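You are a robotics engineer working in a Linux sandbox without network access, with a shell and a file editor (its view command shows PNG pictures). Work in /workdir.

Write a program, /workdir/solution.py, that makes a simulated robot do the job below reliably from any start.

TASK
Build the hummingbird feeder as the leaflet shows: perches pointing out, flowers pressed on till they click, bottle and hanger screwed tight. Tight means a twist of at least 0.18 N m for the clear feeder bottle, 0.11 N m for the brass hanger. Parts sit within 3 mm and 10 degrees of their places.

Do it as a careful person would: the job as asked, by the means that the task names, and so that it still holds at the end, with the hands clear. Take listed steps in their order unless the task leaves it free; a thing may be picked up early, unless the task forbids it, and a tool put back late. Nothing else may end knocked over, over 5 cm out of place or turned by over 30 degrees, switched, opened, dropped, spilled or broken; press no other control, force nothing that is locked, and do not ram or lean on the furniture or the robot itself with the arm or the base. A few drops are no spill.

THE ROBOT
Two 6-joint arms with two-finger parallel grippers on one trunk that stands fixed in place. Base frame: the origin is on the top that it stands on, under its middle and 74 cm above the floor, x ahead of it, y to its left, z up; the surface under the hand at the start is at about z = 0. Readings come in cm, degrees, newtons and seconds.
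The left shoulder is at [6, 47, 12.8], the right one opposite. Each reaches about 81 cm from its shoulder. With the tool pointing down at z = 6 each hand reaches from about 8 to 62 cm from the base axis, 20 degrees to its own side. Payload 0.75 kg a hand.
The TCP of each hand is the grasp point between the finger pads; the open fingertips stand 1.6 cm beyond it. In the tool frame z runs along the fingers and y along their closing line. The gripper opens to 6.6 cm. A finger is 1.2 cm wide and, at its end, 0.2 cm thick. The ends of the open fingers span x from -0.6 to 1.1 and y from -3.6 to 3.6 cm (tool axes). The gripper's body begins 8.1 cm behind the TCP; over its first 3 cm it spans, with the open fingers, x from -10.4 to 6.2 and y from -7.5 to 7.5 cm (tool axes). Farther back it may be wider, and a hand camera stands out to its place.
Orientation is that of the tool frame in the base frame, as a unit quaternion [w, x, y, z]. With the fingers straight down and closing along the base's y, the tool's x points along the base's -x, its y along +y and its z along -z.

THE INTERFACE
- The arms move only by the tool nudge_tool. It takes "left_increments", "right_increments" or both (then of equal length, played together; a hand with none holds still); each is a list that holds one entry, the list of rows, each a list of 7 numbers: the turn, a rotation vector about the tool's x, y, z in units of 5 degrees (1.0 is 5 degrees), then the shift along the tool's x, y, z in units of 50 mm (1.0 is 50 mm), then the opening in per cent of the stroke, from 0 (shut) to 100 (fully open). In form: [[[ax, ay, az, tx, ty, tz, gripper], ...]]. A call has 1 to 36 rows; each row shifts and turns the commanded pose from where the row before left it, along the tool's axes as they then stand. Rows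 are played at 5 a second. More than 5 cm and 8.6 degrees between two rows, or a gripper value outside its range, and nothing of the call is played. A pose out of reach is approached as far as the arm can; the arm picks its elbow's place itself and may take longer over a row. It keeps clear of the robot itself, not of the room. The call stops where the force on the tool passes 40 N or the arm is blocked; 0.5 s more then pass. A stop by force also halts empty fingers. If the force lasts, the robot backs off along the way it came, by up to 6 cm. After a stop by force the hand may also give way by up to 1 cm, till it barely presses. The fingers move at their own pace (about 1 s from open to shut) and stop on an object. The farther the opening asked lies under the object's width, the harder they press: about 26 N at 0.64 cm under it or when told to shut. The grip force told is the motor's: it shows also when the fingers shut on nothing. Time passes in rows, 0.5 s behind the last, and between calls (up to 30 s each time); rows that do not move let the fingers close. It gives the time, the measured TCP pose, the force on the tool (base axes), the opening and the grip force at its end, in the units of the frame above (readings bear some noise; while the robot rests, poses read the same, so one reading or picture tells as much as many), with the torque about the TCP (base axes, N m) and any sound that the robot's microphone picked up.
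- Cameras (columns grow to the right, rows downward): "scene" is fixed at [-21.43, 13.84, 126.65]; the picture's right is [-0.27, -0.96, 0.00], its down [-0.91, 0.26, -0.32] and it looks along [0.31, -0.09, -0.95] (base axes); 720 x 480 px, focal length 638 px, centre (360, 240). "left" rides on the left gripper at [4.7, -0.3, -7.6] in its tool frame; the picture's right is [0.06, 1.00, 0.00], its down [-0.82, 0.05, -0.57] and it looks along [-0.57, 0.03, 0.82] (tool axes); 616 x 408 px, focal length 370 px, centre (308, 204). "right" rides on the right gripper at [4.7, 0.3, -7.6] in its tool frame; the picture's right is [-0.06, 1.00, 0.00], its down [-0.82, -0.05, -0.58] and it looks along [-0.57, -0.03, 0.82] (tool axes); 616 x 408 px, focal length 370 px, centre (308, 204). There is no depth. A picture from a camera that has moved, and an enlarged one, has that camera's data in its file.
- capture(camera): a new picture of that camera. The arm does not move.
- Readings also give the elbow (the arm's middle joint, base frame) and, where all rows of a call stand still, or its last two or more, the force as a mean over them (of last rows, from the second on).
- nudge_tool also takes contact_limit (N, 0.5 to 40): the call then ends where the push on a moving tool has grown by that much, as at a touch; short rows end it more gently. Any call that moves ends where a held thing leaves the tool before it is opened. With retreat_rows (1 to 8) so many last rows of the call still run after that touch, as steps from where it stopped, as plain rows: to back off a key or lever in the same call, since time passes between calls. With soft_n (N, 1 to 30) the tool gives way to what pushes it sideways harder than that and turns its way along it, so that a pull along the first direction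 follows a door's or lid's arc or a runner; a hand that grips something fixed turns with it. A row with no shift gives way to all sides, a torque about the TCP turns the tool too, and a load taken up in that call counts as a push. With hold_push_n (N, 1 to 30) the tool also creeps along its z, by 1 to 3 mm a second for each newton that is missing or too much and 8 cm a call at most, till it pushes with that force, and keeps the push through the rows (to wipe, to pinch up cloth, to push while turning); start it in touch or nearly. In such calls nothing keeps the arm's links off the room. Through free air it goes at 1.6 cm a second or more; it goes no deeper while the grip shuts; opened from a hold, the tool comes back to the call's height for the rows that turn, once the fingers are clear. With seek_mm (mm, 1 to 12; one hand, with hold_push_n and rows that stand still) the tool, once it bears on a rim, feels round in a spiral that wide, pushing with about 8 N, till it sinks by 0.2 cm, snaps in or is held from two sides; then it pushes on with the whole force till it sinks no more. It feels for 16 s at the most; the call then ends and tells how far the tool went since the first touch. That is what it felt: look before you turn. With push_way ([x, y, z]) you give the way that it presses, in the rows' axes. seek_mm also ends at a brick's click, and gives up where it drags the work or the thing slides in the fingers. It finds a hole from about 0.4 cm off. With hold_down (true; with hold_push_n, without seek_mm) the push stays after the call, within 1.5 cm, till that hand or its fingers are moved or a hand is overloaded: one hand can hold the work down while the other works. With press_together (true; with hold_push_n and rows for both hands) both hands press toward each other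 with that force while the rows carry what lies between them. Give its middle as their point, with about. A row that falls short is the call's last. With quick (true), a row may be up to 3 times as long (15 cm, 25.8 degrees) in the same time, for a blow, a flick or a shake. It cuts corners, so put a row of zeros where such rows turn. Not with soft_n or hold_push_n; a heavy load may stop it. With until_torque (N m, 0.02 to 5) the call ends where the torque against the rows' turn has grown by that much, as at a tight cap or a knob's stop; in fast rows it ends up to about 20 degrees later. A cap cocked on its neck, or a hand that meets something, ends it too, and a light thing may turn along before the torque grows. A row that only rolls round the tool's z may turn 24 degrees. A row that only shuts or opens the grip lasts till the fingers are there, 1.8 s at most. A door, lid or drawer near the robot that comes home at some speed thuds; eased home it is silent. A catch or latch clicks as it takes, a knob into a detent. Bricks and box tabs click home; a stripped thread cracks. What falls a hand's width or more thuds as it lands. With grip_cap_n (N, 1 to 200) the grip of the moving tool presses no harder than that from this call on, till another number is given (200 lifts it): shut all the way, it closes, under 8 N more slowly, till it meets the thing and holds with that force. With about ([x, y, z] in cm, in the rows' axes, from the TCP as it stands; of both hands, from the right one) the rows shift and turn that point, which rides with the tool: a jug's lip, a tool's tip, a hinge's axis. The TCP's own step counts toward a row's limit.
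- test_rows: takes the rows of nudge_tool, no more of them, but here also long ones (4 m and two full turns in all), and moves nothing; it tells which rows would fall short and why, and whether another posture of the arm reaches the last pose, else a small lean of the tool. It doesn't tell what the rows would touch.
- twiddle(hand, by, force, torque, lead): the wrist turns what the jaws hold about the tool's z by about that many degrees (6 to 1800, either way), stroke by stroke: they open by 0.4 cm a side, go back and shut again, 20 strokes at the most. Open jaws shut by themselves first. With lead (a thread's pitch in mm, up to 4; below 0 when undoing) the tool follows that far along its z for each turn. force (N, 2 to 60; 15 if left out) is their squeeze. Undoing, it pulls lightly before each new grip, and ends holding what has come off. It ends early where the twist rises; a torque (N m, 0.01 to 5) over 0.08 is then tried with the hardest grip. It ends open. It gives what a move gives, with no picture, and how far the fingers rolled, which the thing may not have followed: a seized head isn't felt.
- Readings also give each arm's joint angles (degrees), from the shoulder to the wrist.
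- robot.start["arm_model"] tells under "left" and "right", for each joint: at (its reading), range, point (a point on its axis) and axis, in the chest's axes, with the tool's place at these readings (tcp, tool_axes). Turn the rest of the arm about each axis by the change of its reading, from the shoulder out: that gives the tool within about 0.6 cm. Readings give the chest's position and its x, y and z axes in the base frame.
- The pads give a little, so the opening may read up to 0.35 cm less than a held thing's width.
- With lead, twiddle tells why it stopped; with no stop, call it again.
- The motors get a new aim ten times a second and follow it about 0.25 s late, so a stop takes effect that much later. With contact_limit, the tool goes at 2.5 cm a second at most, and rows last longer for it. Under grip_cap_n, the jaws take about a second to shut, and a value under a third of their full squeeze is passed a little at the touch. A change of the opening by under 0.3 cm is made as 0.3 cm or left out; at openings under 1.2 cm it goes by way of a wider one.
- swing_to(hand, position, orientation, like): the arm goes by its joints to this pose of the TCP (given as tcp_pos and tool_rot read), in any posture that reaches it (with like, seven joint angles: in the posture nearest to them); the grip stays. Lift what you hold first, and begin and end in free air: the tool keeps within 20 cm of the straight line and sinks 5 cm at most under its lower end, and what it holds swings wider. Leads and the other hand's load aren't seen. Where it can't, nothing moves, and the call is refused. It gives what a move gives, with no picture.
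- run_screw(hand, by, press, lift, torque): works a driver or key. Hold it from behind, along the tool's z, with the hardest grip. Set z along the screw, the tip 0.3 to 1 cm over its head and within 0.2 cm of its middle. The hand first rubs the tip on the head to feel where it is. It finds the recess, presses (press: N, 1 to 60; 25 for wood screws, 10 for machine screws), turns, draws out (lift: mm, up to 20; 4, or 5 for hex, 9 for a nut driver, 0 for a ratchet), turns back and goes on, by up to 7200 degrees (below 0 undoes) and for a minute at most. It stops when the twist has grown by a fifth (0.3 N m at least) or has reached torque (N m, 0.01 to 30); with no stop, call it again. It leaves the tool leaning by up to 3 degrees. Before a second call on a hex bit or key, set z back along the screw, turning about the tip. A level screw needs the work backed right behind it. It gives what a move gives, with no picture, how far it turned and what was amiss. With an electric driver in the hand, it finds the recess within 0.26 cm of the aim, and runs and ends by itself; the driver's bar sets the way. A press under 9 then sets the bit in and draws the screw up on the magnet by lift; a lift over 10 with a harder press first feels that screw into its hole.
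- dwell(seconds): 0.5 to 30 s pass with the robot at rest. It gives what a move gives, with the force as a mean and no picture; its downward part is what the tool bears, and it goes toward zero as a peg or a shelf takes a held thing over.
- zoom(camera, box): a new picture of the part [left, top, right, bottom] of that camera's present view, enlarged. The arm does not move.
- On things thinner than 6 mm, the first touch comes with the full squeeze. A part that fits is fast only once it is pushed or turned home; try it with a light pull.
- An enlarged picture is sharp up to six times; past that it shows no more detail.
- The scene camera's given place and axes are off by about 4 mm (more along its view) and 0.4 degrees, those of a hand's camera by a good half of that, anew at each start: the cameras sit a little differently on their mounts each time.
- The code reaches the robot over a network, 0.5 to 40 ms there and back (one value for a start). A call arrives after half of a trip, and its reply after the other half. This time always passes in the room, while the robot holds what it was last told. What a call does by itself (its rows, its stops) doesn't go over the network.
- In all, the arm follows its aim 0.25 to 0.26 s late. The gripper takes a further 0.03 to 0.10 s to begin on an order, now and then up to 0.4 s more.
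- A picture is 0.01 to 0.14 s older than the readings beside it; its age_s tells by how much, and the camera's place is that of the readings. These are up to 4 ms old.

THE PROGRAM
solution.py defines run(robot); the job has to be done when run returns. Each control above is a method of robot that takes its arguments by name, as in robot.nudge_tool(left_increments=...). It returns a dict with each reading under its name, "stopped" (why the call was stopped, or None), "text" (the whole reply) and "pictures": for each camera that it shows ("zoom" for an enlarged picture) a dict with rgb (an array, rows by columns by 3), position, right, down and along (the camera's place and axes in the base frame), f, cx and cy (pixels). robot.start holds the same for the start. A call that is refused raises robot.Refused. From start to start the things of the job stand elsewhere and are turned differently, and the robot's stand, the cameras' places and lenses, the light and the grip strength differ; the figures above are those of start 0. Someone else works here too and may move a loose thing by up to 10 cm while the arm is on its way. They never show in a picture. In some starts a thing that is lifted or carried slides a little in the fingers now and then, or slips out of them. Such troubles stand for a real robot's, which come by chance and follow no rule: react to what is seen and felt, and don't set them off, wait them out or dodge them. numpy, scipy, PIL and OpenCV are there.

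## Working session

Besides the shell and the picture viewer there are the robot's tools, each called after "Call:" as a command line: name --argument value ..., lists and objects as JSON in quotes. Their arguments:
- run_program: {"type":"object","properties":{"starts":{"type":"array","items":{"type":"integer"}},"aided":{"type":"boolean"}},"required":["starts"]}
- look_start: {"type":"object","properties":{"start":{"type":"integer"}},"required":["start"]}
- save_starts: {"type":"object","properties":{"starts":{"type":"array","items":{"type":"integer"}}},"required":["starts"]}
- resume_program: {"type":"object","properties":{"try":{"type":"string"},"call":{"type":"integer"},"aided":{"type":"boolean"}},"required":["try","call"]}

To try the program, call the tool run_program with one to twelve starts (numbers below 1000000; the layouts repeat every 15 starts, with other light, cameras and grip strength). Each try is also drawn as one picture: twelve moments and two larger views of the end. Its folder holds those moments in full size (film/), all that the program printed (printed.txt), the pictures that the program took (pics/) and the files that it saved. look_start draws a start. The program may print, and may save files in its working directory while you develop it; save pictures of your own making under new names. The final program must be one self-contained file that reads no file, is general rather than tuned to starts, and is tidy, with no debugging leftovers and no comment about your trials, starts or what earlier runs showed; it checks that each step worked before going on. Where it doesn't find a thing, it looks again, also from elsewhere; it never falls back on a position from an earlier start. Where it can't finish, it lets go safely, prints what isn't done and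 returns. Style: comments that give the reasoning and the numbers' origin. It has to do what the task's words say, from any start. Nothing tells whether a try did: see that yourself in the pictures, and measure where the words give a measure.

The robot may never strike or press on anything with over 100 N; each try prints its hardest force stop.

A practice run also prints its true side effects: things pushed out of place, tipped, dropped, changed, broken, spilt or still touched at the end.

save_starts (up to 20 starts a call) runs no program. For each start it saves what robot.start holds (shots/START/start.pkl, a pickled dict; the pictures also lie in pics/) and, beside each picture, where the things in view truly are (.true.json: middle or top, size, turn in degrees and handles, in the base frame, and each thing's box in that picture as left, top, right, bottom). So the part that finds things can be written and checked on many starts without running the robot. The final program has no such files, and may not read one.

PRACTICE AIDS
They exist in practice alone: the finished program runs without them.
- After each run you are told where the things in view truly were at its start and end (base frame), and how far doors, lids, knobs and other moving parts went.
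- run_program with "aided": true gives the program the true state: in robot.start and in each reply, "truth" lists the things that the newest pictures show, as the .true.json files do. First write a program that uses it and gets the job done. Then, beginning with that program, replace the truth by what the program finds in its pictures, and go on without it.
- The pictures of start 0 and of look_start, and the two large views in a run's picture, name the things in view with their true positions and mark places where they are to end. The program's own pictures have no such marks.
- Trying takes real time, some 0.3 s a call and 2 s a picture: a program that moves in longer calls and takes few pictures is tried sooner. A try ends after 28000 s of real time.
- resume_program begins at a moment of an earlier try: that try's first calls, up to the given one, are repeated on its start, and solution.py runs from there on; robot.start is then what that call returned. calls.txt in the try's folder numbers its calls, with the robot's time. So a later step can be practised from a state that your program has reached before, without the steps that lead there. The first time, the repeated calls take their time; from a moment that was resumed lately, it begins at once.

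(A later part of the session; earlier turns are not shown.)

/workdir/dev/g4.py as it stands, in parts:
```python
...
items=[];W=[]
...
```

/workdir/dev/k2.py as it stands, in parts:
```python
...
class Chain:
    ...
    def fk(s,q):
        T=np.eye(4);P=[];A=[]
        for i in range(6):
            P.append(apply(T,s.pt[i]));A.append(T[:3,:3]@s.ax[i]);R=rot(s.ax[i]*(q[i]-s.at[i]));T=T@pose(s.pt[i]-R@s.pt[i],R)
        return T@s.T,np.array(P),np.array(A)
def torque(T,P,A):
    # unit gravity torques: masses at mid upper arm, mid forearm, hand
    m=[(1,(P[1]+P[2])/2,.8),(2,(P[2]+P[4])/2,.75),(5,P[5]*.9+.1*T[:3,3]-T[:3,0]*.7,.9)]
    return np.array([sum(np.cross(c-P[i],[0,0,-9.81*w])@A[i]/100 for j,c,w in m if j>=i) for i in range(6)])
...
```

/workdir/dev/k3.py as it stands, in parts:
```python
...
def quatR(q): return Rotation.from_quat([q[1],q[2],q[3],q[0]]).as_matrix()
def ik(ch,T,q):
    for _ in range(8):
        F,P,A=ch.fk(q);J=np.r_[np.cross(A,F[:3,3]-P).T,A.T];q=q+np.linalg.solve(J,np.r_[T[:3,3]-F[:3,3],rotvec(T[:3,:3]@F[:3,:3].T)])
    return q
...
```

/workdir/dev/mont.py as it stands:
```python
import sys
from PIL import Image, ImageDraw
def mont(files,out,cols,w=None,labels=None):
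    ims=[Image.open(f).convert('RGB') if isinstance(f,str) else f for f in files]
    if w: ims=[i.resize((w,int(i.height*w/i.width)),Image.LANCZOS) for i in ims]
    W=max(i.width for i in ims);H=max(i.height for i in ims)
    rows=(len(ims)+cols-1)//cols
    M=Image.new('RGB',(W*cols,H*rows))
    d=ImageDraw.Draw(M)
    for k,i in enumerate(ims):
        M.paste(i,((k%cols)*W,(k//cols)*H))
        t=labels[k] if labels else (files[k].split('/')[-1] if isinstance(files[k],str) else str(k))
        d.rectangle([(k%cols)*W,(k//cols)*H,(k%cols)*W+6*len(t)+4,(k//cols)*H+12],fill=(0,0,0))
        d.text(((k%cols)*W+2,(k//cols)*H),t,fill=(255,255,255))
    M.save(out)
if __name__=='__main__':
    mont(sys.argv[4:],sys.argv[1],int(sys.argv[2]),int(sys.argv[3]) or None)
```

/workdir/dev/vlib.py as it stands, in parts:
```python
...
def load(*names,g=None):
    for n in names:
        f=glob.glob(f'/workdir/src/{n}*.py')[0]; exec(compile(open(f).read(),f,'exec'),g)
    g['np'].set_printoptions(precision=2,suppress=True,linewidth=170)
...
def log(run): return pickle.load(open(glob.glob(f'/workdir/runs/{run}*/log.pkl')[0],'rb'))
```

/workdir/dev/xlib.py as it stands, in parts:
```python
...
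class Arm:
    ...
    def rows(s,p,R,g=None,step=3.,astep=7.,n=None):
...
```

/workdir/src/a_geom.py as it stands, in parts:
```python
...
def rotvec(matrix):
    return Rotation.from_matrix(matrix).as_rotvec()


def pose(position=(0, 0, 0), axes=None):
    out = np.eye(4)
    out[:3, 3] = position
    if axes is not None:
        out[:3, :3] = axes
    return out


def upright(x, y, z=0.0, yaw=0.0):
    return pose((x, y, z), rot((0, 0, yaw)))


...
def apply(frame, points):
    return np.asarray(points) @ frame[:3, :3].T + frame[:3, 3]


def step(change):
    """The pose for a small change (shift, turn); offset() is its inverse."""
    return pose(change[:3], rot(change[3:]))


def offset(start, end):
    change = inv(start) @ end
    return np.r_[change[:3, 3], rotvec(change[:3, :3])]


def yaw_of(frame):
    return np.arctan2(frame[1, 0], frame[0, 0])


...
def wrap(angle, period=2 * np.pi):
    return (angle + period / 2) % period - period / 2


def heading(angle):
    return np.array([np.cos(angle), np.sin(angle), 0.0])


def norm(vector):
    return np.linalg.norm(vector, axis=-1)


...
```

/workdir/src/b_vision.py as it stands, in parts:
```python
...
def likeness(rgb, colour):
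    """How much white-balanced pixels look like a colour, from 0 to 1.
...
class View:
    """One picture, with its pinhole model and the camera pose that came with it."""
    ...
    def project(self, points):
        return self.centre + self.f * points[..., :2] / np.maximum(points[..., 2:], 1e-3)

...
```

```bash
cd /workdir; cat dev/k1.py dev/k2.py; cat dev/g4.py; python3 -c "
import pickle
s=pickle.load(open('shots/0/start.pkl','rb'))
print({k:(type(v).__name__) for k,v in s.items()})
print(s['arm_model']['left'])
import json
print(open('shots/0/pics/000_scene.true.json').read()[:2500])
"
```

```text
from geofit import *
load('c',g=globals())
import time
out={}
raw=[(s.points,) for s in MODEL['base']]
for run in ('006_start3','006_start4','006_start18'):
    L=log(run);t=[t for t in L[0]['start']['truth'] if t['name']=='feeder base'][0]
    W=upright(*t['centre'][:2],0,(t['yaw']-18)*DEG);rows=[]
    for e in L:
        if 'pic' not in e: continue
        v=View(e['pic']);g=inv(v.told)@W
        g=coarse([(v,g,None)],RED,lambda p:raw,None)[0][1]
        fs=[Fit(v,MODEL['base'],g@upright(0,0,0,a*DEG),[2,2,2,5*DEG,5*DEG,6*DEG],reaches=(16,12,8,5,3,2.5,2.5)) for a in (0,)]
        if fs[0].quality<.7: fs+=[Fit(v,MODEL['base'],g@upright(0,0,0,a*DEG),[2,2,2,5*DEG,5*DEG,6*DEG],reaches=(16,12,8,5,3,2.5,2.5)) for a in (-6,6)]
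        f=max(fs,key=lambda f:f.quality)
        if f.quality<.4: print('bad',run,e['tag'],f.quality);continue
        C=W@inv(f.frame);H=pose(e['p'],e['R']);X=inv(H)@v.told;Ht=C@inv(X)
        rows.append(dict(side=e['side'],tag=e['tag'],q=e['q'],H=H,told=v.told,fit=f.frame,info=f.info,W=W,cp=e['cp'],cR=e['cR'],qual=f.quality,X=X))
        if run=='006_start3' and (e['side']=='left'): print(e['side'][0],e['tag'],'%.2f'%f.quality,np.delete(e['q'],2).round(0),'dp',Ht[:3,3]-H[:3,3],'dr',rotvec(Ht[:3,:3]@H[:3,:3].T)/DEG,'sd %.2f'%(np.sqrt(np.diag(f.covariance))[3:5].max()/DEG))
    out[run]=rows
pickle.dump(out,open('k1.pkl','wb'))
from vlib import *
load('a',g=globals())
D=pickle.load(open('k1.pkl','rb'))
class Chain:
    def __init__(s,m,chest):
        k=[0,1,3,4,5,6];s.at=np.array(m['at'])[k]*DEG;s.pt=np.array(m['point'])[k]+chest;s.ax=np.array(m['axis'])[k];s.ax/=norm(s.ax)[:,None]
        s.T=pose(np.array(m['tcp'])+chest,Rotation.from_matrix(np.array(m['tool_axes']).T).as_matrix())
    def fk(s,q):
        T=np.eye(4);P=[];A=[]
        for i in range(6):
            P.append(apply(T,s.pt[i]));A.append(T[:3,:3]@s.ax[i]);R=rot(s.ax[i]*(q[i]-s.at[i]));T=T@pose(s.pt[i]-R@s.pt[i],R)
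        return T@s.T,np.array(P),np.array(A)
def torque(T,P,A):
    # unit gravity torques: masses at mid upper arm, mid forearm, hand
    m=[(1,(P[1]+P[2])/2,.8),(2,(P[2]+P[4])/2,.75),(5,P[5]*.9+.1*T[:3,3]-T[:3,0]*.7,.9)]
    return np.array([sum(np.cross(c-P[i],[0,0,-9.81*w])@A[i]/100 for j,c,w in m if j>=i) for i in range(6)])
if __name__=='__main__':
  for run,rows in D.items():
    st=log(run)[0]['start']
    for side in ('left','right'):
        ch=Chain(st['arm_model'][side],np.array(st['chest position']));R=[r for r in rows if r['side']==side]
        e=[]
        for r in R:
            q=np.delete(r['q'],2)*DEG;r['q6']=q;T,P,A=ch.fk(q);r['P'],r['A']=P,A;r['tau']=torque(T,P,A);e.append(offset(T,r['H']))
        e=np.array(e);X=R[0]['X']
        print(run,side,len(R),'fk-vs-read max',np.abs(e[:,:3]).max(),np.abs(e[:,3:]).max()/DEG,'X spread',np.array([offset(X,r['X']) for r in R]).std(0).round(3))
        def res(x,mode,raw=False):
            out=[]
            for r in R:
                dq=x[:6]+(x[15:21]*r['tau'] if mode>=1 else 0)
                if mode>=2: dq=dq+x[21:27]*(r['q6']-R[0]['q6'])
                T0=ch.fk(r['q6'])[0];T=ch.fk(r['q6']+dq)[0]@inv(T0)@r['H']
                W=r['W']@upright(x[12],x[13],0,x[14]);C=T@step(x[6:12])@X
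                d=offset(r['fit'],inv(C)@W)
                w,V=np.linalg.eigh(r['info']);out.append(np.sqrt(np.maximum(w,0))*(V.T@d) if not raw else offset(T@step(x[6:12]),W@inv(r['fit'])@inv(X)))
            if raw: return np.array(out)
            return np.r_[np.concatenate(out),x[:6]/(4*DEG),x[6:9]/.3,x[9:12]/(.4*DEG),x[12:14]/.04,x[14]/(.4*DEG),x[15:21]/(1*DEG),x[21:27]/.02]
        for mode in (0,1,2):
            s=least_squares(res,np.zeros(27),args=(mode,));x=s.x;rw=res(x,mode,True)
            print('  m%d cost %.0f'%(mode,2*s.cost),'dq',x[:6]/DEG,'he',x[6:9],x[9:12]/DEG,'rms',rw[:,:3].std(0),rw[:,3:].std(0)/DEG,*(['k',x[15:21]/DEG] if mode else []),*(['g',x[21:27]*100] if mode>1 else []))
from geofit import *
import os
def quatR(q): return Rotation.from_quat([q[1],q[2],q[3],q[0]]).as_matrix()
items=[];W=[]
for i in range(36):
    if not os.path.exists(f'../shots/{i}/start.pkl') or i%15==8: continue
    s=pickle.load(open(f'../shots/{i}/start.pkl','rb'))
    for side in ('left','right'):
        v=View(s['pictures'][side]);m=s['arm_model'][side];H=pose(np.array(m['tcp'])+s['chest position'],Rotation.from_matrix(np.array(m['tool_axes']).T).as_matrix())
        X=inv(H)@v.told
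        if i<2: print(side,X[:3,3].round(3),X[:3,:3].round(4).T.tolist(),s[side+'_gripper_width'])
        items.append((v,inv(X),[.23,.23,.23,.3*DEG,.3*DEG,.3*DEG]))
def make(p,w=6.6):
    return [(np.array([(x,s*(w/2+y),z) for xs,ys,z in (((p['x0'],p['x1']),(p['y0'],p['y1']),1.6),((p['x2'],p['x3']),(p['y2'],p['y3']),-2.4)) for x in xs for y in ys]),DARK,False) for s in (-1,1)]
par=dict(x0=-.35,x1=.85,y0=0,y1=.2,x2=-1.8,x3=2.1,y2=.1,y3=1.7)
par,fr,S=geofit(make,par,['x0','x1','y1','x2','x3','y2','y3'],items,(10,6,4,3,2.5,2.5))
d=np.array([offset(it[1],f) for it,f in zip(items,fr)]);print(d.mean(0),d.std(0),d[0::2].mean(0),d[1::2].mean(0))
ims=[overlay(globals(),items[i][0],S,fr[i],scale=1,crop=False) for i in (0,1)]
for e in [e for e in log('003') if 'pic' in e][2:4]:
    v=View(e['pic']);ims.append(overlay(globals(),v,[Solid(*r) for r in make(par,e['w'])],fr[0],scale=1,crop=False))
mont(ims,'m2.png',2)
{'stopped': 'NoneType', 'text': 'str', 'time': 'float', 'left_tcp_pos': 'list', 'left_tool_rot': 'list', 'left_ft_force': 'list', 'left_moment': 'list', 'left_gripper_width': 'float', 'left_grasp_force': 'float', 'left_joint angles': 'list', 'left_elbow': 'list', 'right_tcp_pos': 'list', 'right_tool_rot': 'list', 'right_ft_force': 'list', 'right_moment': 'list', 'right_gripper_width': 'float', 'right_grasp_force': 'float', 'right_joint angles': 'list', 'right_elbow': 'list', 'chest position': 'list', 'chest axes': 'list', 'pictures': 'dict', 'arm_model': 'dict'}
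{'at': [30.42, -13.0, 0.0, 100.31, -0.06, 93.47, 30.21], 'range': [[-175.0, 175.0], [-104.0, 70.0], [0.0, 0.0], [2.0, 178.0], [-175.0, 175.0], [-105.0, 126.0], [-175.0, 175.0]], 'point': [[6.0, 47.0, -4.8], [6.0, 47.0, 0.0], [6.0, 47.0, 0.0], [5.18, 47.48, 30.57], [22.41, 37.36, 31.51], [31.03, 32.3, 31.98], [30.91, 32.39, 21.51]], 'axis': [[0.0, 0.0, -1.0], [0.5064, 0.8623, 0.0], [0.0, 0.0, 0.0], [0.5064, 0.8623, 0.0], [-0.8614, 0.5058, -0.0469], [0.5064, 0.8623, 0.0011], [0.0112, -0.0079, 0.9999]], 'slides': [False, False, False, False, False, False, False], 'tcp': [30.81, 32.46, 12.01], 'tool_axes': [[-0.9999, 0.0029, 0.0105], [0.003, 1.0, 0.0079], [-0.0104, 0.0079, -0.9999]]}
{"time_s": 0.0, "things": [{"name": "feeder base", "centre": [17.6, 4.3, 2.0], "size": [16.3, 15.5, 4.0], "yaw": -81.0, "tilt": 0, "foot_top_z": [0.0, 4.0], "box": [316, 203, 393, 278]}, {"name": "green perch", "centre": [18.2, 21.4, 0.8], "size": [4.3, 4.2, 1.6], "yaw": -127.0, "tilt": 0, "foot_top_z": [0.0, 1.6], "box": [261, 253, 286, 274]}, {"name": "green perch", "centre": [20.5, 30.3, 0.8], "size": [4.3, 4.2, 1.6], "yaw": -82.0, "tilt": 0, "foot_top_z": [0.0, 1.6], "box": [216, 250, 241, 270]}, {"name": "green perch", "centre": [19.7, 37.2, 0.8], "size": [4.3, 4.2, 1.6], "yaw": -117.0, "tilt": 0, "foot_top_z": [0.0, 1.6], "box": [183, 267, 208, 287]}, {"name": "green perch", "centre": [25.6, 22.0, 0.8], "size": [4.3, 4.2, 1.6], "yaw": -97.0, "tilt": 0, "foot_top_z": [0.0, 1.6], "box": [250, 219, 273, 238]}, {"name": "green perch", "centre": [27.3, 30.9, 0.8], "size": [4.3, 4.2, 1.6], "yaw": -88.0, "tilt": 0, "foot_top_z": [0.0, 1.6], "box": [207, 222, 231, 240]}, {"name": "black gasket", "centre": [4.1, -14.1, 2.0], "size": [3.8, 3.8, 0.4], "yaw": -96.0, "tilt": 0, "foot_top_z": [1.8, 2.2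], "box": [450, 269, 467, 279]}, {"name": "red ant guard cup", "centre": [17.8, -24.1, 1.0], "size": [5.4, 5.4, 2.0], "yaw": -79.0, "tilt": 0, "foot_top_z": [0.0, 2.0], "box": [470, 193, 497, 220]}, {"name": "yellow flower", "centre": [4.1, 16.2, 0.8], "size": [2.6, 2.6, 1.6], "yaw": -125.0, "tilt": 0, "foot_top_z": [0.0, 1.6], "box": [307, 313, 320, 326]}, {"name": "yellow flower", "centre": [10.9, 30.8, 0.8], "size": [2.6, 2.6, 1.6], "yaw": -80.0, "tilt": 0, "foot_top_z": [0.0, 1.6], "box": [228, 300, 241, 313]}, {"name": "yellow flower", "centre": [-2.5, 32.1, 0.8], "size": [2.6, 2.6, 1.6], "yaw": -96.0, "tilt": 0, "foot_top_z": [0.0, 1.6], "box": [236, 367, 249, 380]}, {"name": "yellow flower", "centre": [3.9, 21.7, 0.8], "size": [2.6, 2.6, 1.6], "yaw": -123.0, "tilt": 0, "foot_top_z": [0.0, 1.6], "box": [280, 322, 294, 335]}, {"name": "yellow flower", "centre": [1.5, 27.5, 0.8], "size": [2.6, 2.6, 1.6], "yaw": -105.0, "tilt": 0, "foot_top_z": [0.0, 1.6], "box": [255, 341, 268, 354]}, {"name": "clear feeder bottle", "centre": [19.0, -15.3, 7.1], "size": [5.6, 5.6, 14.2], "yaw": -120.0, "tilt": 0, "foot_top_z": [0.0, 14.2], "box": [430, 182, 462, 223]}, {"name": "brass hanger", "centre": [5.0, -30.2, 2.1], "size": [2.8, 2.4, 4.2], "yaw": -73.0, "tilt": 0, "foot_top_z": [0.0, 4.2], "box": [525, 249, 540, 262]}, {"name": "leaflet", "centre": [43.6, 15.5, 13.3], "siz
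```

View /workdir/start0/pics/000_scene.png

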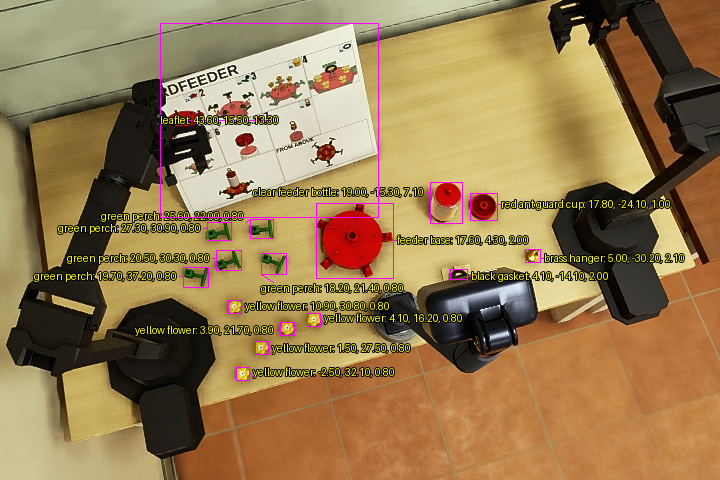

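```bash
cd /workdir; head -c 900 runs/006_start3/calls.txt; ls runs/006_start3/pics | head -5; ls runs/006_start3/pics | wc -l; cd dev; python3 -c "
from vlib import *
L=log('006_start3')
e=L[3];print(e['r']['text'][:1200]);print({k:v for k,v in e['r'].items() if k not in('text','truth')})
for e in L:
    if 'pic' in e: print({k:v for k,v in e['pic'].items() if k!='rgb'});break
"; cat x4.py
```

```text
1 2.8 s nudge_tool
2 4.5 s nudge_tool
3 5.3 s nudge_tool
4 5.3 s capture
5 6.5 s nudge_tool
6 7.2 s nudge_tool
7 7.2 s capture
8 8.4 s nudge_tool
9 9.1 s nudge_tool
10 9.2 s capture
11 11.1 s nudge_tool
12 11.8 s nudge_tool
13 11.9 s capture
14 14.1 s nudge_tool
15 14.8 s nudge_tool
16 14.8 s capture
17 16.8 s nudge_tool
18 17.5 s nudge_tool
19 17.6 s capture
20 19.1 s nudge_tool
21 19.9 s nudge_tool
22 19.9 s capture
23 22.7 s nudge_tool
24 23.4 s nudge_tool
25 23.4 s capture
26 26.6 s nudge_tool
27 27.3 s nudge_tool
28 27.4 s capture
29 29.3 s nudge_tool
30 30.1 s nudge_tool
31 30.1 s capture
32 32.1 s nudge_tool
33 32.8 s nudge_tool
34 32.8 s capture
35 34.8 s nudge_tool
36 35.5 s nudge_tool
37 35.6 s capture
38 37.1 s nudge_tool
39 37.9 s nudge_tool
40 37.9 s capture
41 40.8 s nudge_tool
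42 41.6 s nudge_tool
43 41.6 s capture
44 44.8 s nudge_tool
45 45.5 s nudge_tool
46 45.5 s captur000_left.json
000_left.png
000_right.json
000_right.png
000_scene.json
138
time: 5.3
left_tcp_pos: [20.71, 8.25, 18.03]
left_tool_rot: [-0.1, 0.598, 0.795, -0.014]
left_ft_force: [-2.7, 9.4, -3.2]
left_mean force: [-4.08, 9.59, -3.85]
left_moment: [-0.2, -0.2, 0.0]
left_gripper_width: 6.6
left_grasp_force: 0.0
left_joint angles: [65.9, 17.5, 0.0, 76.4, 7.0, 95.5, -8.0]
left_elbow: [11.98, 33.61, 39.6]
right_tcp_pos: [39.58, -46.89, 20.33]
right_tool_rot: [-0.006, 0.0, 1.0, 0.001]
right_ft_force: [2.2, -0.9, 1.2]
right_mean force: [1.79, -0.09, 1.26]
right_moment: [0.02, 0.13, 0.0]
right_gripper_width: 6.6
right_grasp_force: 0.0
right_joint angles: [0.1, -3.8, 0.0, 99.2, 0.1, 85.3, 0.1]
right_elbow: [10.01, -46.99, 43.11]
left joints allow a turn about the tool's z of: [160.0, -180.0]
chest position: [0.01, -0.01, 12.79]
chest axes: [[1.0, 0.0, 0.0], [0.0, 1.0, 0.0], [0.0, 0.0, 1.0]]
{'stopped': None, 'time': 5.3, 'left_tcp_pos': [20.71, 8.25, 18.03], 'left_tool_rot': [-0.1, 0.598, 0.795, -0.014], 'left_ft_force': [-2.7, 9.4, -3.2], 'left_mean force': [-4.08, 9.59, -3.85], 'left_moment': [-0.2, -0.2, 0.0], 'left_gripper_width': 6.6, 'left_grasp_force': 0.0, 'left_joint angles': [65.9, 17.5, 0.0, 76.4, 7.0, 95.5, -8.0], 'left_elbow': [11.98, 33.61, 39.6], 'right_tcp_pos': [39.58, -46.89, 20.33], 'right_tool_rot': [-0.006, 0.0, 1.0, 0.001], 'right_ft_force': [2.2, -0.9, 1.2], 'right_mean force': [1.79, -0.09, 1.26], 'right_moment': [0.02, 0.13, 0.0], 'right_gripper_width': 6.6, 'right_grasp_force': 0.0, 'right_joint angles': [0.1, -3.8, 0.0, 99.2, 0.1, 85.3, 0.1], 'right_elbow': [10.01, -46.99, 43.11], "left joints allow a turn about the tool's z of": [160.0, -180.0], 'chest position':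 [0.01, -0.01, 12.79], 'chest axes': [[1.0, 0.0, 0.0], [0.0, 1.0, 0.0], [0.0, 0.0, 1.0]]}
{'position': array([20.49, 11.9 , 26.15]), 'right': array([ 0.9307,  0.3406, -0.1332]), 'down': array([ 0.3635, -0.8214,  0.4394]), 'along': array([ 0.0403, -0.4573, -0.8884]), 'f': 370.4, 'cx': 308.0, 'cy': 204.0, 'age_s': 0.088}
def run(robot):
    T={t['name']:t for t in robot.start['truth']}
    LOG.append(dict(start={k:v for k,v in robot.start.items() if k!='pictures'}))
    B=np.array(T['feeder base']['centre']);rng=np.random.default_rng(1)
    for side,sg in (('left',1),('right',-1)):
        A=Arm(robot,side)
        A.go([22,sg*25,24],down(-sg*70))
        az=np.degrees(np.arctan2(B[1]-sg*47,B[0]-6))
        for dy in (0,0,0,45,90,135,160,90,0,-45,-90,-135,-160,-90,0,0):
            yaw=az+dy;R=down(yaw,rng.uniform(-5,20),rng.uniform(-10,10))
            ray=np.array([-0.36,0,0.93]);dist=rng.uniform(25,30)
            p=B-R@(np.array([4.7,0,-7.6])+ray*dist)+rng.uniform(-1.5,1.5,3);p[2]=max(p[2],17.5);p[0]=max(p[0],14)
            A.go(p,R);A.go(p,R);A.snap('a')
        R=down(az,10);p=np.array([B[0],B[1],17.5])
        for k in range(6):
            for s in (1,-1):
                d=np.zeros(6);d[k]=s*(1.5 if k<3 else 6)
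                A.go(p+d[:3],rv(d[3:])@R);A.go(p,R);A.snap('b')
        for r,z,pit,a in ((25,14,-15,0),(30,9,-20,0),(28,20,-5,25),(32,14,-10,-15),(25,8,-25,20)):
            h=np.radians(az+sg*a);p=np.array([6+r*np.cos(h),sg*47+r*np.sin(h),z+(9 if side=='right' and z<17 else 0)])
            A.go([p[0],p[1],max(p[2],17.5)]);A.go(p,down(np.degrees(np.arctan2(*(B-p)[1::-1])),pit));A.go(p);A.snap('c')
        A.go([22,sg*25,22],down(-sg*70));A.go([33,sg*45,22],down(0))
    save()
```

```bash
cd /workdir/dev; cat > k4.py <<'E'
from k3 import *
for run in ('006_start3','006_start4','006_start18'):
    L=log(run);st=L[0]['start']
    for side in ('left','right'):
        ch=Chain(st['arm_model'][side],np.array(st['chest position']));rows=[];seen=False
        for e in L[1:]:
            if 'pic' in e or e['side']!=side: continue
            r=e['r']
            if r['stopped'] or 'out of reach' in r['text']: break
            if side+'_mean force' not in r: continue
            q=np.delete(r[side+'_joint angles'],2)*DEG
            qr=ik(ch,pose(r[side+'_tcp_pos'],quatR(r[side+'_tool_rot'])),q);qc=ik(ch,pose(e['cp'],e['cR']),q)
            F,P,A=ch.fk(qr);J=np.r_[np.cross(A,F[:3,3]-P).T/100,A.T]
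            rows.append((qc-qr,J.T@np.r_[r[side+'_mean force'],r[side+'_moment']],torque(F,P,A),q-qr))
        if len(rows)<8: print(run,side,len(rows));continue
        lag,tau,g,dq=map(np.array,zip(*rows));out=[]
        for j in range(6):
            A=np.c_[np.ones(len(lag)),tau[:,j]];c=np.linalg.lstsq(A,lag[:,j],rcond=None)[0]
            out.append('K%.0f c%.2f(%.2f) t%.2f'%(-1/c[1],c[0]/DEG,(lag[:,j]-A@c).std()/DEG,tau[:,j].std()))
        print(run,side[0],len(rows),' | '.join(out),dq.std(0)/DEG)
E
python3 k4.py
```

```text
006_start3 l 21 K-272 c-0.13(0.17) t0.28 | K36586 c-0.58(0.62) t0.69 | K733 c0.05(0.27) t2.62 | K651 c0.71(0.22) t0.12 | K-1274 c-0.16(0.20) t1.72 | K83 c-0.30(0.33) t0.04 [0.03 0.05 0.06 0.05 0.06 0.04]
006_start3 right 1
006_start4 l 21 K952 c-0.31(0.16) t0.29 | K280 c-0.69(0.75) t0.62 | K594 c0.03(0.36) t2.57 | K-146 c1.01(0.24) t0.10 | K-786 c-0.12(0.26) t1.70 | K-33 c-0.46(0.32) t0.02 [0.04 0.06 0.1  0.06 0.08 0.07]
006_start4 right 1
006_start18 l 21 K-1231 c-0.20(0.21) t0.27 | K-1375 c-0.60(0.71) t0.70 | K404 c-0.15(0.28) t2.71 | K779 c0.79(0.22) t0.13 | K-532 c-0.21(0.23) t1.75 | K54 c-0.23(0.34) t0.05 [0.04 0.05 0.07 0.05 0.07 0.06]
006_start18 right 1
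```

```bash
cd /workdir; cat > src/d_arm.py <<'E'


# ----------------------------------------------------------------------------
# An arm: its kinematics, and moves that make up for its soft, sticky joints.
# ----------------------------------------------------------------------------

DOWN = np.diag([-1.0, 1.0, -1.0])
STROKE = 6.6


def hand_pose(position, yaw, pitch=0.0):
    """Fingers down, camera looking toward yaw; a pitch leans the hand that way too."""
    return pose(position, rot((0, 0, yaw)) @ DOWN @ rot((0, pitch, 0)))


def raised(frame, height):
    return pose((0, 0, height)) @ frame


def unit_pose(position, quaternion):
    return pose(position, Rotation.from_quat(np.roll(quaternion, -1)).as_matrix())


class Arm:
    """Poses are true ones: the readings, put right by the calibration (slip, mount)."""

    def __init__(self, robot, side):
        self.robot, self.side = robot, side
        model, chest = robot.start["arm_model"][side], robot.start["chest position"]
        self.shoulder, elbow, wrist = np.array(model["point"])[[1, 3, 5]] + chest
        tool = pose(np.add(model["tcp"], chest), np.transpose(model["tool_axes"]))
        self.upper, self.fore, self.length = norm(np.diff([self.shoulder, elbow, wrist, tool[:3, 3]], axis=0))
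        ahead = heading(-model["at"][0] * DEG) @ (elbow - self.shoulder)
        self.kink = np.arcsin(ahead / self.upper) - model["at"][1] * DEG
        self.range = np.delete(model["range"], 2, axis=0).T * DEG
        tool[:3, :3] = Rotation.from_matrix(tool[:3, :3]).as_matrix()
        self.told_mount = inv(tool) @ View(robot.start["pictures"][side]).told
        self.slip, self.mount = np.zeros(6), self.told_mount

        # A joint stops short of its command by a sag plus a friction band on the
        # side it came from. Both start at typical values and are learnt (Kalman).
        self.lag = np.array([[0, -0.75, 0, 0, 0, 0], [0.12, 0.65, 0.42, 0.23, 0.25, 0.23]]).T * DEG
        self.lag_spread = np.tile(np.diag([0.5, 0.1]) ** 2 * DEG ** 2, (6, 1, 1))
        self.way, self.opening, self.load = np.zeros(6), STROKE, None
        self.read(robot.start)
        self.aim, self.goal = self.forward(self.joints + self.lag[:, 0]), self.hand

    def links(self, joints):
        """The elbow's place and the tool's pose."""
        waist, upper, fore = rot((0, 0, -joints[0])), joints[1] + self.kink, joints[1] + joints[2]
        elbow = self.shoulder + self.upper * waist @ (np.sin(upper), 0, np.cos(upper))
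        forearm = waist @ rot((0, fore, 0))
        axes = forearm @ rot((0, 0, -joints[3])) @ rot((0, joints[4], 0)) @ rot((0, 0, -joints[5]))
        return elbow, pose(elbow + self.fore * forearm[:, 2] + self.length * axes[:, 2], axes)

    def forward(self, joints):
        return self.links(joints)[1]

    def inverse(self, tool):
        """The joints for a pose, elbow up; past its reach the arm comes out straight."""
        span = tool[:3, 3] - self.length * tool[:3, 2] - self.shoulder
        bearing, slope = np.arctan2(span[1], span[0]), np.arctan2(norm(span[:2]), span[2])
        upper, fore = (np.arccos(np.clip((span @ span + a * a - b * b) / (2 * a * norm(span)), -1, 1))
                       for a, b in ((self.upper, self.fore), (self.fore, self.upper)))
        wrist = (rot((0, 0, bearing)) @ rot((0, slope + fore, 0))).T @ tool[:3, :3]
        return np.array([-bearing, slope - upper - self.kink, upper + fore + self.kink,
                         -np.arctan2(wrist[1, 2], wrist[0, 2]), np.arccos(np.clip(wrist[2, 2], -1, 1)),
                         -np.arctan2(wrist[2, 1], -wrist[2, 0])])

    def read(self, reply):
        self.reply, key = reply, self.side + "_"
        self.joints = self.inverse(unit_pose(reply[key + "tcp_pos"], reply[key + "tool_rot"]))
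        self.width = reply[key + "gripper_width"]

    @property
    def hand(self):
        return self.forward(self.joints + self.slip)

    def look(self, box=None):
        """A picture, or an enlarged part of one, with the joints that it was taken at."""
        if box is None:
            picture = self.robot.capture(camera=self.side)["pictures"][self.side]
        else:
            picture = self.robot.zoom(camera=self.side, box=[int(v) for v in box])["pictures"]["zoom"]
        view = View(picture)
        self.joints = view.joints = self.inverse(view.told @ inv(self.told_mount))
        view.camera = self.hand @ self.mount
        return view

    def split(self, tool):
        """Position, lean and yaw; the yaw is unwound so that the wrist's roll stays in range."""
        axis = np.cross(-EZ, tool[:3, 2])
        lean = axis / max(norm(axis), 1e-9) * np.arccos(np.clip(-tool[2, 2], -1, 1))
        joints = self.inverse(tool)
        yaw, near = yaw_of(rot(-lean) @ tool[:3, :3] @ DOWN), joints[5] + joints[3] * 0 - joints[0]
        return np.r_[tool[:3, 3], lean[:2], near + wrap(yaw - near)]

    def path(self, stops, pace):
        """Poses along straight lines through the stops, at most pace cm or 2 * pace degrees apart."""
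        marks = np.array([self.split(stop) for stop in stops])
        legs = np.diff(marks, axis=0)
        cost = np.maximum(norm(legs[:, :3]), (norm(legs[:, 3:5]) + np.abs(legs[:, 5])) / DEG / 2) / pace
        ends = np.r_[0, np.cumsum(cost + 1e-9)]
        # The first and last rows are short, so that the soft joints don't swing.
        rows = int(np.ceil(ends[-1] + 1.3))
        size = np.minimum(np.minimum(np.arange(1, rows + 1) / 2, np.arange(rows, 0, -1) / 2.5), 1)
        along = np.cumsum(size) / size.sum() * ends[-1]
        return [pose(mark[:3], rot((*mark[3:5], 0)) @ rot((0, 0, mark[5])) @ DOWN)
                for mark in np.column_stack([np.interp(along, ends, column) for column in marks.T])]

    def play(self, aims, **options):
        """Commands these poses of the reading, a row each. False if the robot ended it early."""
        rows, before = [], self.aim
        for aim in aims:
            change = offset(before, aim)
            parts = int(max(norm(change[:3]) / 4.9, norm(change[3:]) / (8.5 * DEG))) + 1
            for k in range(parts):
                shift = rot(change[3:] * k / parts).T @ change[:3]
                rows.append([*(change[3:] / parts / (5 * DEG)).tolist(), *(shift / parts / 5).tolist(),
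                             100 * self.opening / STROKE])
            before = aim
        self.aim = before
        for first in range(0, len(rows), 36):
            self.read(self.robot.nudge_tool(**{self.side + "_increments": [rows[first:first + 36]]}, **options))
            if self.reply["stopped"] or "out of reach" in self.reply["text"]:
                self.anchor()
                return False
        return True

    def anchor(self):
        """After a stop the robot's command starts anew from about where the tool is."""
        self.aim, self.goal, self.way = self.forward(self.joints), self.hand, np.zeros(6)
        self.lag_spread[:, 0, 0] += (0.4 * DEG) ** 2

    def go(self, *stops, pace=3.5, free=True, **options):
        """Moves through the stops; in free air it learns from where the joints come to rest."""
        start = at = self.joints
        command, aims, moved = self.inverse(self.aim), [], np.zeros(6, bool)
        for tool in self.path([self.hand, *stops], pace):
            wanted = self.inverse(tool) - self.slip
            moves = np.abs(wanted - at) > 0.015 * DEG
            self.way = np.where(moves, np.sign(wanted - at), self.way)
            at, moved = np.where(moves, wanted, at), moved | moves
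            command = np.where(moves, at + self.lag[:, 0] + self.way * self.lag[:, 1], command)
            aims.append(self.forward(command))
        self.goal = stops[-1]
        if not self.play(aims, **options):
            return False
        if free:
            self.lag_spread[:, 0, 0] += (0.03 * DEG) ** 2 + (0.01 * norm(at - start)) ** 2
            for j in np.flatnonzero(moved):
                seen, spread = np.array([1, self.way[j]]), self.lag_spread[j]
                gain = spread @ seen / (seen @ spread @ seen + (0.06 * DEG) ** 2)
                self.lag[j] += gain * (command[j] - self.joints[j] - seen @ self.lag[j])
                spread -= np.outer(gain, seen @ spread)
        return True

    def miss(self, target):
        """How far the hand is from a pose, in cm; a degree counts as half a millimetre."""
        change = offset(self.hand, target)
        return norm(change[:3]) + 0.05 * norm(change[3:]) / DEG

    def settle(self, target, tolerance=0.08, tries=4):
        for _ in range(tries):
            if self.miss(target) < tolerance:
                return True
            if not self.go(target, pace=1.5):
                return False
        return self.miss(target) < 2 * tolerance

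    def grip(self, opening, force=None):
        self.opening = float(np.clip(opening, 0, STROKE))
        self.play([self.aim], **({} if force is None else {"grip_cap_n": force}))
E
cat > src/e_calib.py <<'E'


def calibrate(sightings, base):
    """Finds each arm's joint offsets and camera mount from fits of the standing base.

    sightings are (arm, joints, fit). The spreads are the robot's stated errors.
    Returns the base's pose and each sighting's misfit, in standard deviations.
    """
    arms = list({arm.side: arm for arm, _, _ in sightings}.values())
    spread = np.r_[10, 10, 1, np.tile(np.r_[np.full(6, 3 * DEG), np.full(3, 0.23), np.full(3, 0.3 * DEG)], len(arms))]
    # Even a perfect fit is only as good as the arm repeats: 0.3 mm and 0.1 degree.
    floor = np.diag(np.r_[np.full(3, 0.03), np.full(3, 0.1 * DEG)] ** 2)
    weights = [np.linalg.cholesky(np.linalg.inv(fit.covariance + floor)).T for _, _, fit in sightings]

    def misfits(values):
        frame = base @ upright(values[0], values[1], 0, values[2])
        for arm, own in zip(arms, values[3:].reshape(-1, 12)):
            arm.slip, arm.mount = own[:6].copy(), arm.told_mount @ step(own[6:])
        return frame, np.array([weight @ offset(fit.frame, inv(arm.forward(joints + arm.slip) @ arm.mount) @ frame)
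                                for weight, (arm, joints, fit) in zip(weights, sightings)])

    found = least_squares(lambda x: np.r_[misfits(x * spread)[1].ravel(), x], np.zeros(len(spread)),
                          loss="soft_l1", f_scale=2.5, max_nfev=40)
    frame, left = misfits(found.x * spread)
    return frame, norm(left)
E
cat > dev/ylib.py <<'E'
import pickle,time,os
np.set_printoptions(precision=2, suppress=True, linewidth=160)
LOG=[]
def save(): pickle.dump(LOG,open('log.pkl','wb'))
class Spy:
    def __init__(s,r): s.r=r;s.start=r.start;s.Refused=r.Refused;s.n=0;s.truth=r.start.get('truth')
    def __getattr__(s,name):
        def f(**kw):
            s.n+=1;out=getattr(s.r,name)(**kw)
            if 'truth' in out: s.truth=out['truth']
            LOG.append(dict(n=s.n,call=name,kw=kw,r=out));return out
        return f
def tag(t,**kw): LOG[-1]['tag']=t;LOG[-1].update(kw)
def things(R,name): return [t for t in R.truth if name in t['name']]
def ext(r):
    return ' | '.join(l for l in r['text'].split('\n') if not l.startswith(('left_','right_','chest','time','left joints','right joints')))
def show(A,t='',T=None):
    T=A.goal if T is None else T;H=A.hand;r=A.reply;k=A.side+'_'
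    print(LOG[-1]['n'],t,'p',H[:3,3],'e',H[:3,3]-T[:3,3],rotvec(H[:3,:3]@T[:3,:3].T)/DEG,'F',r.get(k+'mean force',r[k+'ft_force']),'M',r[k+'moment'],'w',A.width,r[k+'grasp_force'],ext(r)[:400])
def shifted(v,g,name,colour,R=100):
    m=np.zeros(v.rgb.shape[:2],np.float32)
    for s in MODEL[name]: cv2.fillConvexPoly(m,cv2.convexHull(v.project(apply(g,s.points)).astype(np.int32)),1)
    L=likeness(v.rgb,colour).astype(np.float32)-.3
    c=cv2.matchTemplate(cv2.copyMakeBorder(L,R,R,R,R,cv2.BORDER_CONSTANT,value=0),m,cv2.TM_CCORR);y,x=np.unravel_index(c.argmax(),c.shape)
    g=g.copy();g[:2,3]+=np.array([x-R,y-R])*g[2,3]/v.f
    return g
def calib_views(A,W,S):
    sg=1 if A.side=='left' else -1;B=W[:3,3];az=np.arctan2(*(B-A.shoulder)[1::-1])
    A.go(hand_pose((22,sg*25,24),-sg*70*DEG))
    for dy,pit,rol in ((0,0,0),(70,15,8),(140,5,-8),(60,-5,-8),(-70,15,-8),(-140,5,8),(0,20,8)):
        H=hand_pose((0,0,0),az+dy*DEG,pit*DEG)@step([0,0,0,rol*DEG,0,0])
        H[:3,3]=B-apply(H,np.array([4.7,0,-7.6])+np.array([-.36,0,.93])*27);H[2,3]=max(H[2,3],19);H[0,3]=max(H[0,3],15)
        A.go(H);v=A.look();g=shifted(v,inv(v.camera)@W,'base',RED)
        f=max((Fit(v,MODEL['base'],g@upright(0,0,0,a*DEG),[2,2,2,5*DEG,5*DEG,6*DEG],reaches=(16,12,8,5,3,2.5,2.5)) for a in (0,-6,6)),key=lambda f:f.quality)
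        if f.quality>.4: S.append((A,v.joints,f))
        if len(S)>1: W,res=calibrate(S,W)
    print('calib',A.side,len(S),res,'slip',A.slip/DEG,'mount',offset(A.told_mount,A.mount)*[1,1,1,57,57,57],W[:3,3],yaw_of(W)/DEG)
    return W
def dump(name,arms,**kw):
    pickle.dump(dict(arms=[{k:v for k,v in a.__dict__.items() if k not in('robot','reply')} for a in arms],n=LOG[-1]['n'],**kw),open(f'/workdir/dev/{name}.st','wb'));print('dumped',name,'at call',LOG[-1]['n'])
def undump(name,R):
    d=pickle.load(open(f'/workdir/dev/{name}.st','rb'));arms=[]
    for a in d['arms']:
        A=Arm.__new__(Arm);A.__dict__.update(a);A.robot=R;A.reply=R.start;arms.append(A)
    R.n=d['n']
    return arms,d
E
cat > dev/y1.py <<'E'
def run(robot):
    R=Spy(robot);L,Rt=Arm(R,'left'),Arm(R,'right')
    try:
        print('fk',offset(L.forward(np.delete(robot.start['left_joint angles'],2)*DEG),L.hand)*[1,1,1,57,57,57])
        t=things(R,'base')[0];W=upright(*t['centre'][:2],0,(t['yaw']-18)*DEG)
        Rt.go(hand_pose((36,-45,12),0))
        for w in (6.6,5.4,4,2.4,1.5,.7,0):
            Rt.grip(w);Rt.look();tag('finger',w=Rt.width)
        Rt.look([208,80,408,280]);tag('fz',w=Rt.width)
        Rt.grip(2.4);Rt.look([208,80,408,280]);tag('fz',w=Rt.width);Rt.grip(6.6)
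        S=[];W=calib_views(Rt,W,S);Rt.go(hand_pose((22,-25,24),1));Rt.go(hand_pose((36,-45,20),0))
        W=calib_views(L,W,S);dump('s1',[L,Rt],W=W)
        rng=np.random.default_rng(0)
        for k in range(6):
            T=hand_pose(W[:3,3]+[*rng.uniform(-1,6,2),8],rng.uniform(-2,0),.3)
            L.go(raised(T,3));e=[]
            for h in (1,.5,.2,.2,.2):
                L.go(raised(T,h),pace=1.5);e.append(L.hand[:3,3]-raised(T,h)[:3,3])
            print('servo',np.round(np.array(e).ravel()*10,1))
        print(L.lag.T/DEG)
        for k in range(3):
            L.read(R.dwell(seconds=3));show(L,'creep')
        a=L.aim;q=Rotation.from_matrix(a[:3,:3]).as_quat()
        L.read(R.swing_to(hand='left',position=a[:3,3].tolist(),orientation=np.roll(q,1).tolist()));show(L,'swing')
        L.play([L.aim]);show(L,'after')
        L.go(hand_pose((22,25,22),-1));L.go(hand_pose((34,47,22),0))
        Rt.grip(0);T=hand_pose((45,-30,1.7),0.3);Rt.go(raised(T,3));Rt.go(raised(T,.6),pace=1);show(Rt,'above');a=Rt.aim
        for d in (.3,.6,.9,1.5,2,3,4):
            Rt.play([raised(a,-d)]*3);show(Rt,'press %.1f'%d,T);print('   lag',(Rt.inverse(Rt.aim)-Rt.joints)/DEG)
        Rt.play([raised(a,-2),a]);show(Rt,'up',T)
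        Rt.play([Rt.aim]*10,hold_push_n=15);show(Rt,'hold',T);Rt.play([Rt.aim]*3);show(Rt,'then',T)
        Rt.play([raised(Rt.aim,3)]);show(Rt,'up3',T);print(Rt.joints/DEG)
    finally: save()
E
cat > dev/mk.sh <<'E'
#!/bin/sh
cd /workdir; cat src/[a-e]_*.py dev/ylib.py "$@" > solution.py; python3 -c "import solution"
E
chmod +x dev/mk.sh; dev/mk.sh dev/y1.py
```

```text
(no output)
```

Call:
run_program --starts '[0]' --aided true

```text
start 0: the program ran to its end; ended at 167 s after 108 calls; force stops 2, the hardest at 56 N; side effects: none; picture: runs/008_start0/film.png
truly, at the start (base frame, cm): feeder base middle [17.6, 4.3, 2.0], turned -81.0 degrees; green perch middle [18.2, 21.4, 0.8], turned -127.0 degrees; green perch middle [20.5, 30.3, 0.8], turned -82.0 degrees; green perch middle [19.7, 37.2, 0.8], turned -117.0 degrees; green perch middle [25.6, 22.0, 0.8], turned -97.0 degrees; green perch middle [27.3, 30.9, 0.8], turned -88.0 degrees; black gasket middle [4.1, -14.1, 2.0], turned -96.0 degrees; red ant guard cup middle [17.8, -24.1, 1.0], turned -79.0 degrees; yellow flower middle [4.1, 16.2, 0.8], turned -125.0 degrees; yellow flower middle [10.9, 30.8, 0.8], turned -80.0 degrees; yellow flower middle [-2.5, 32.1, 0.8], turned -96.0 degrees; yellow flower middle [3.9, 21.7, 0.8], turned -123.0 degrees; yellow flower middle [1.5, 27.5, 0.8], turned -105.0 degrees; clear feeder bottle middle [19.0, -15.3, 7.1], turned -120.0 degrees; brass hanger middle [5.0, -30.2, 2.1], turned -73.0 degrees; leaflet middle [43.6, 15.5, 13.3], turned -85.0 degrees
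truly, at the end (base frame, cm): feeder base middle [17.6, 4.3, 2.0], turned -81.0 degrees; green perch middle [18.2, 21.4, 0.8], turned -127.0 degrees; green perch middle [20.5, 30.3, 0.8], turned -82.0 degrees; green perch middle [19.7, 37.2, 0.8], turned -117.0 degrees; green perch middle [25.6, 22.0, 0.8], turned -97.0 degrees; green perch middle [27.3, 30.9, 0.8], turned -88.0 degrees; black gasket middle [4.1, -14.1, 2.0], turned -96.0 degrees; red ant guard cup middle [17.8, -24.1, 1.0], turned -79.0 degrees; yellow flower middle [4.1, 16.2, 0.8], turned -125.0 degrees; yellow flower middle [10.9, 30.8, 0.8], turned -80.0 degrees; yellow flower middle [-2.5, 32.1, 0.8], turned -96.0 degrees; yellow flower middle [3.9, 21.7, 0.8], turned -123.0 degrees; yellow flower middle [1.5, 27.5, 0.8], turned -105.0 degrees; clear feeder bottle middle [19.0, -15.3, 7.1], turned -120.0 degrees; brass hanger middle [5.0, -30.2, 2.1], turned -73.0 degrees; leaflet middle [43.6, 15.5, 13.3], turned -85.0 degrees
 -0.07] w 6.6 0.1 
97 above p [ 44.73 -30.09   2.04] e [-0.27 -0.09 -0.26] [ 0.02  0.46 -0.13] F [1.6, 1.7, 4.2] M [-0.18, 0.25, 0.02] w 0.0 20.4 
98 press 0.3 p [ 44.7  -30.05   1.75] e [-0.3  -0.05  0.05] [ 0.01  0.45 -0.14] F [1.56, 0.77, 3.97] M [-0.19, 0.2, 0.03] w 0.0 20.2 
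   lag [-0.09 -0.22  0.42 -0.41 -0.33  0.3 ]
99 press 0.6 p [ 44.72 -30.08   1.51] e [-0.28 -0.08 -0.19] [ 0.01  0.45 -0.14] F [0.82, -0.1, 7.62] M [-0.19, 0.24, 0.01] w 0.0 20.0 
   lag [-0.14 -0.17  0.46 -0.41 -0.43  0.25]
100 press 0.9 p [ 44.72 -30.08   1.5 ] e [-0.28 -0.08 -0.2 ] [ 0.01  0.45 -0.14] F [-2.1, -1.13, 13.96] M [-0.21, 0.32, -0.01] w 0.0 20.8 
   lag [-0.14  0.13  0.62 -0.41 -0.89  0.25]
101 press 1.5 p [ 44.72 -30.08   1.48] e [-0.28 -0.08 -0.22] [ 0.01  0.45 -0.14] F [-5.52, -2.75, 23.56] M [-0.27, 0.44, -0.01] w 0.0 20.8 
   lag [-0.14  0.75  0.91 -0.4  -1.8   0.23]
102 press 2.0 p [ 44.72 -30.08   1.46] e [-0.28 -0.08 -0.24] [ 0.17  0.01 -0.15] F [-7.45, -3.37, 32.66] M [-0.37, 0.88, -0.01] w 0.0 20.3 
   lag [-0.13  1.55  0.67 -0.43 -1.89  0.26]
103 press 3.0 p [ 44.69 -29.98   1.53] e [-0.31  0.02 -0.17] [ 0.07 -0.23 -0.16] F [-1.5, -1.5, 2.3] M [-0.08, 0.19, -0.04] w 0.0 0.0 stops so far: 1, the hardest at 56 N | stopped in row 2 (right hand): the force on the tool passed its limit at 56 N (the readings are from after the stop); the commanded pose is now the measured one
   lag [-0.  0. -0. -0.  0. -0.]
104 press 4.0 p [ 44.69 -29.98   1.52] e [-0.31  0.02 -0.18] [ 0.67 -0.28 -0.15] F [-13.7, -6.65, 40.78] M [0.1, 0.02, -0.05] w 0.0 0.0 stops so far: 2, the hardest at 56 N | stopped in row 3 (right hand): the force on the tool passed its limit at 46 N (the readings are from after the stop); the commanded pose is now the measured one
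   lag [ 0.  0.  0.  0. -0.  0.]
105 up p [ 44.49 -30.05   1.55] e [-0.51 -0.05 -0.15] [ 0.37  0.38 -0.15] F [0.8, -0.1, -2.5] M [0.07, -0.23, 0.03] w 0.0 0.0 stops so far: 2, the hardest at 56 N
106 hold p [ 44.73 -29.93   1.52] e [-0.27  0.07 -0.18] [ 0.56 -0.29 -0.15] F [-7.91, -3.91, 14.91] M [0.0, 0.04, 0.0] w 0.0 0.0 stops so far: 2, the hardest at 56 N
107 then p [ 44.73 -29.93   1.52] e [-0.27  0.07 -0.18] [ 0.56 -0.29 -0.15] F [-9.85, -4.88, 15.07] M [0.02, 0.04, 0.02] w 0.0 0.1 stops so far: 2, the hardest at 56 N
108 up3 p [ 44.35 -30.1    2.53] e [-0.65 -0.1   0.83] [-0.23  1.7  -0.1 ] F [1.5, 1.3, -6.7] M [0.04, -0.21, 0.03] w 0.0 0.1 stops so far: 2, the hardest at 56 N
[-24.76  22.52  99.02   0.67  58.15  -8.32]
```

```bash
cd /workdir; head -18 runs/008_start0/printed.txt | cut -c1-330; cd dev; python3 -c "
from vlib import *
L=log('008')
ims=[Image.fromarray(list(e['r']['pictures'].values())[0]['rgb']) for e in L if e.get('tag') in('finger','fz')]
print([e['w'] for e in L if e.get('tag') in('finger','fz')],[i.size for i in ims])
mont([i.resize((480,int(480*i.height/i.width))).crop((0,0,480,330)) if k<7 else i.resize((330,330)) for k,i in enumerate(ims)],'m1.png',3)"
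```

```text
fk [-0.02 -0.04  0.01  0.03 -0.07  0.03]
calib right 7 [2.35 0.76 1.82 1.37 1.68 1.84 1.2 ] slip [-0.   -0.    0.14 -1.23  1.77  1.57] mount [-0.02 -0.1   0.02 -0.08  0.21  0.13] [16.95  4.55  0.  ] -99.02840887756224
calib left 14 [2.63 0.94 1.98 1.2  1.85 1.84 1.04 2.29 1.57 1.37 1.38 1.59 1.4  1.03] slip [ 1.28  0.04  0.1  -0.56 -2.16 -0.21] mount [-0.01 -0.02 -0.06 -0.24  0.01  0.01] [18.02  4.24  0.  ] -99.67440412162851
dumped s1 at call 51
servo [-0.7 -1.   3.  -0.8 -0.9 -0.4 -0.1  0.  -0.5  0.2  2.  -0.8 -0.4 -0.9  1.6]
servo [-0.3  0.3 -0.8 -0.2 -0.  -1.5 -0.1 -0.1  0.5 -0.3 -0.2 -0.5 -0.1 -0.2 -1.2]
servo [ 0.2 -1.   1.  -0.2 -0.2  0.2  0.2 -0.1 -0.  -0.2 -0.1 -0.7  1.   0.4  0.1]
servo [ 0.1 -0.8 -0.7 -0.6  0.6 -1.3 -0.4  0.1 -0.3 -0.1  0.1 -0.2  0.2  0.4  0.3]
servo [ 0.8 -0.1 -0.9  0.4 -0.4  0.2 -0.5  0.9 -1.7 -0.   0.1 -0.3 -0.8 -0.3 -0.4]
servo [-0.8  2.8  0.5 -0.9 -0.2  0.1 -0.2  0.5 -0.6  1.1 -0.   0.8 -1.1  1.5 -0.9]
[[ 0.18 -1.43  0.53 -0.02 -0.5   0.2 ]
 [ 0.14  0.76  0.41  0.14  0.12  0.16]]
88 creep p [18.13  9.47  8.04] e [-0.12  0.19 -0.16] [ 0.57  0.15 -0.26] F [-1.05, 3.45, 1.36] M [-0.12, -0.11, -0.01] w 6.6 0.3 
89 creep p [18.11  9.48  8.01] e [-0.14  0.2  -0.19] [ 0.67  0.1  -0.28] F [-1.09, 2.93, 1.35] M [-0.06, -0.14, -0.02] w 6.6 0.0 
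90 creep p [18.09  9.48  7.99] e [-0.16  0.2  -0.21] [ 0.67  0.1  -0.28] F [-0.66, 2.47, 0.97] M [-0.11, -0.06, 0.01] w 6.6 0.0 
91 swing p [18.02  9.6   7.8 ] e [-0.23  0.31 -0.4 ] [ 0.77  0.3  -0.26] F [2.4, -5.2, 2.4] M [0.25, -0.02, -0.05] w 6.6 0.2 
92 after p [18.01  9.61  7.79] e [-0.24  0.32 -0.41] [ 0.77  0.3  -0.26] F [2.75, -5.11, 2.34] M [0.23, -0.03, -0.07] w 6.6 0.1 
97 above p [ 44.73 -30.09   2.04] e [-0.27 -0.09 -0.26] [ 0.02  0.46 -0.13] F [1.6, 1.7, 4.2] M [-0.18, 0.25, 0.02] w 0.0 20.4 
[6.6, 5.39, 4.0, 2.39, 1.49, 0.59, 0.0, 0.0, 2.39] [(616, 408), (616, 408), (616, 408), (616, 408), (616, 408), (616, 408), (616, 408), (616, 408), (616, 408)]
```

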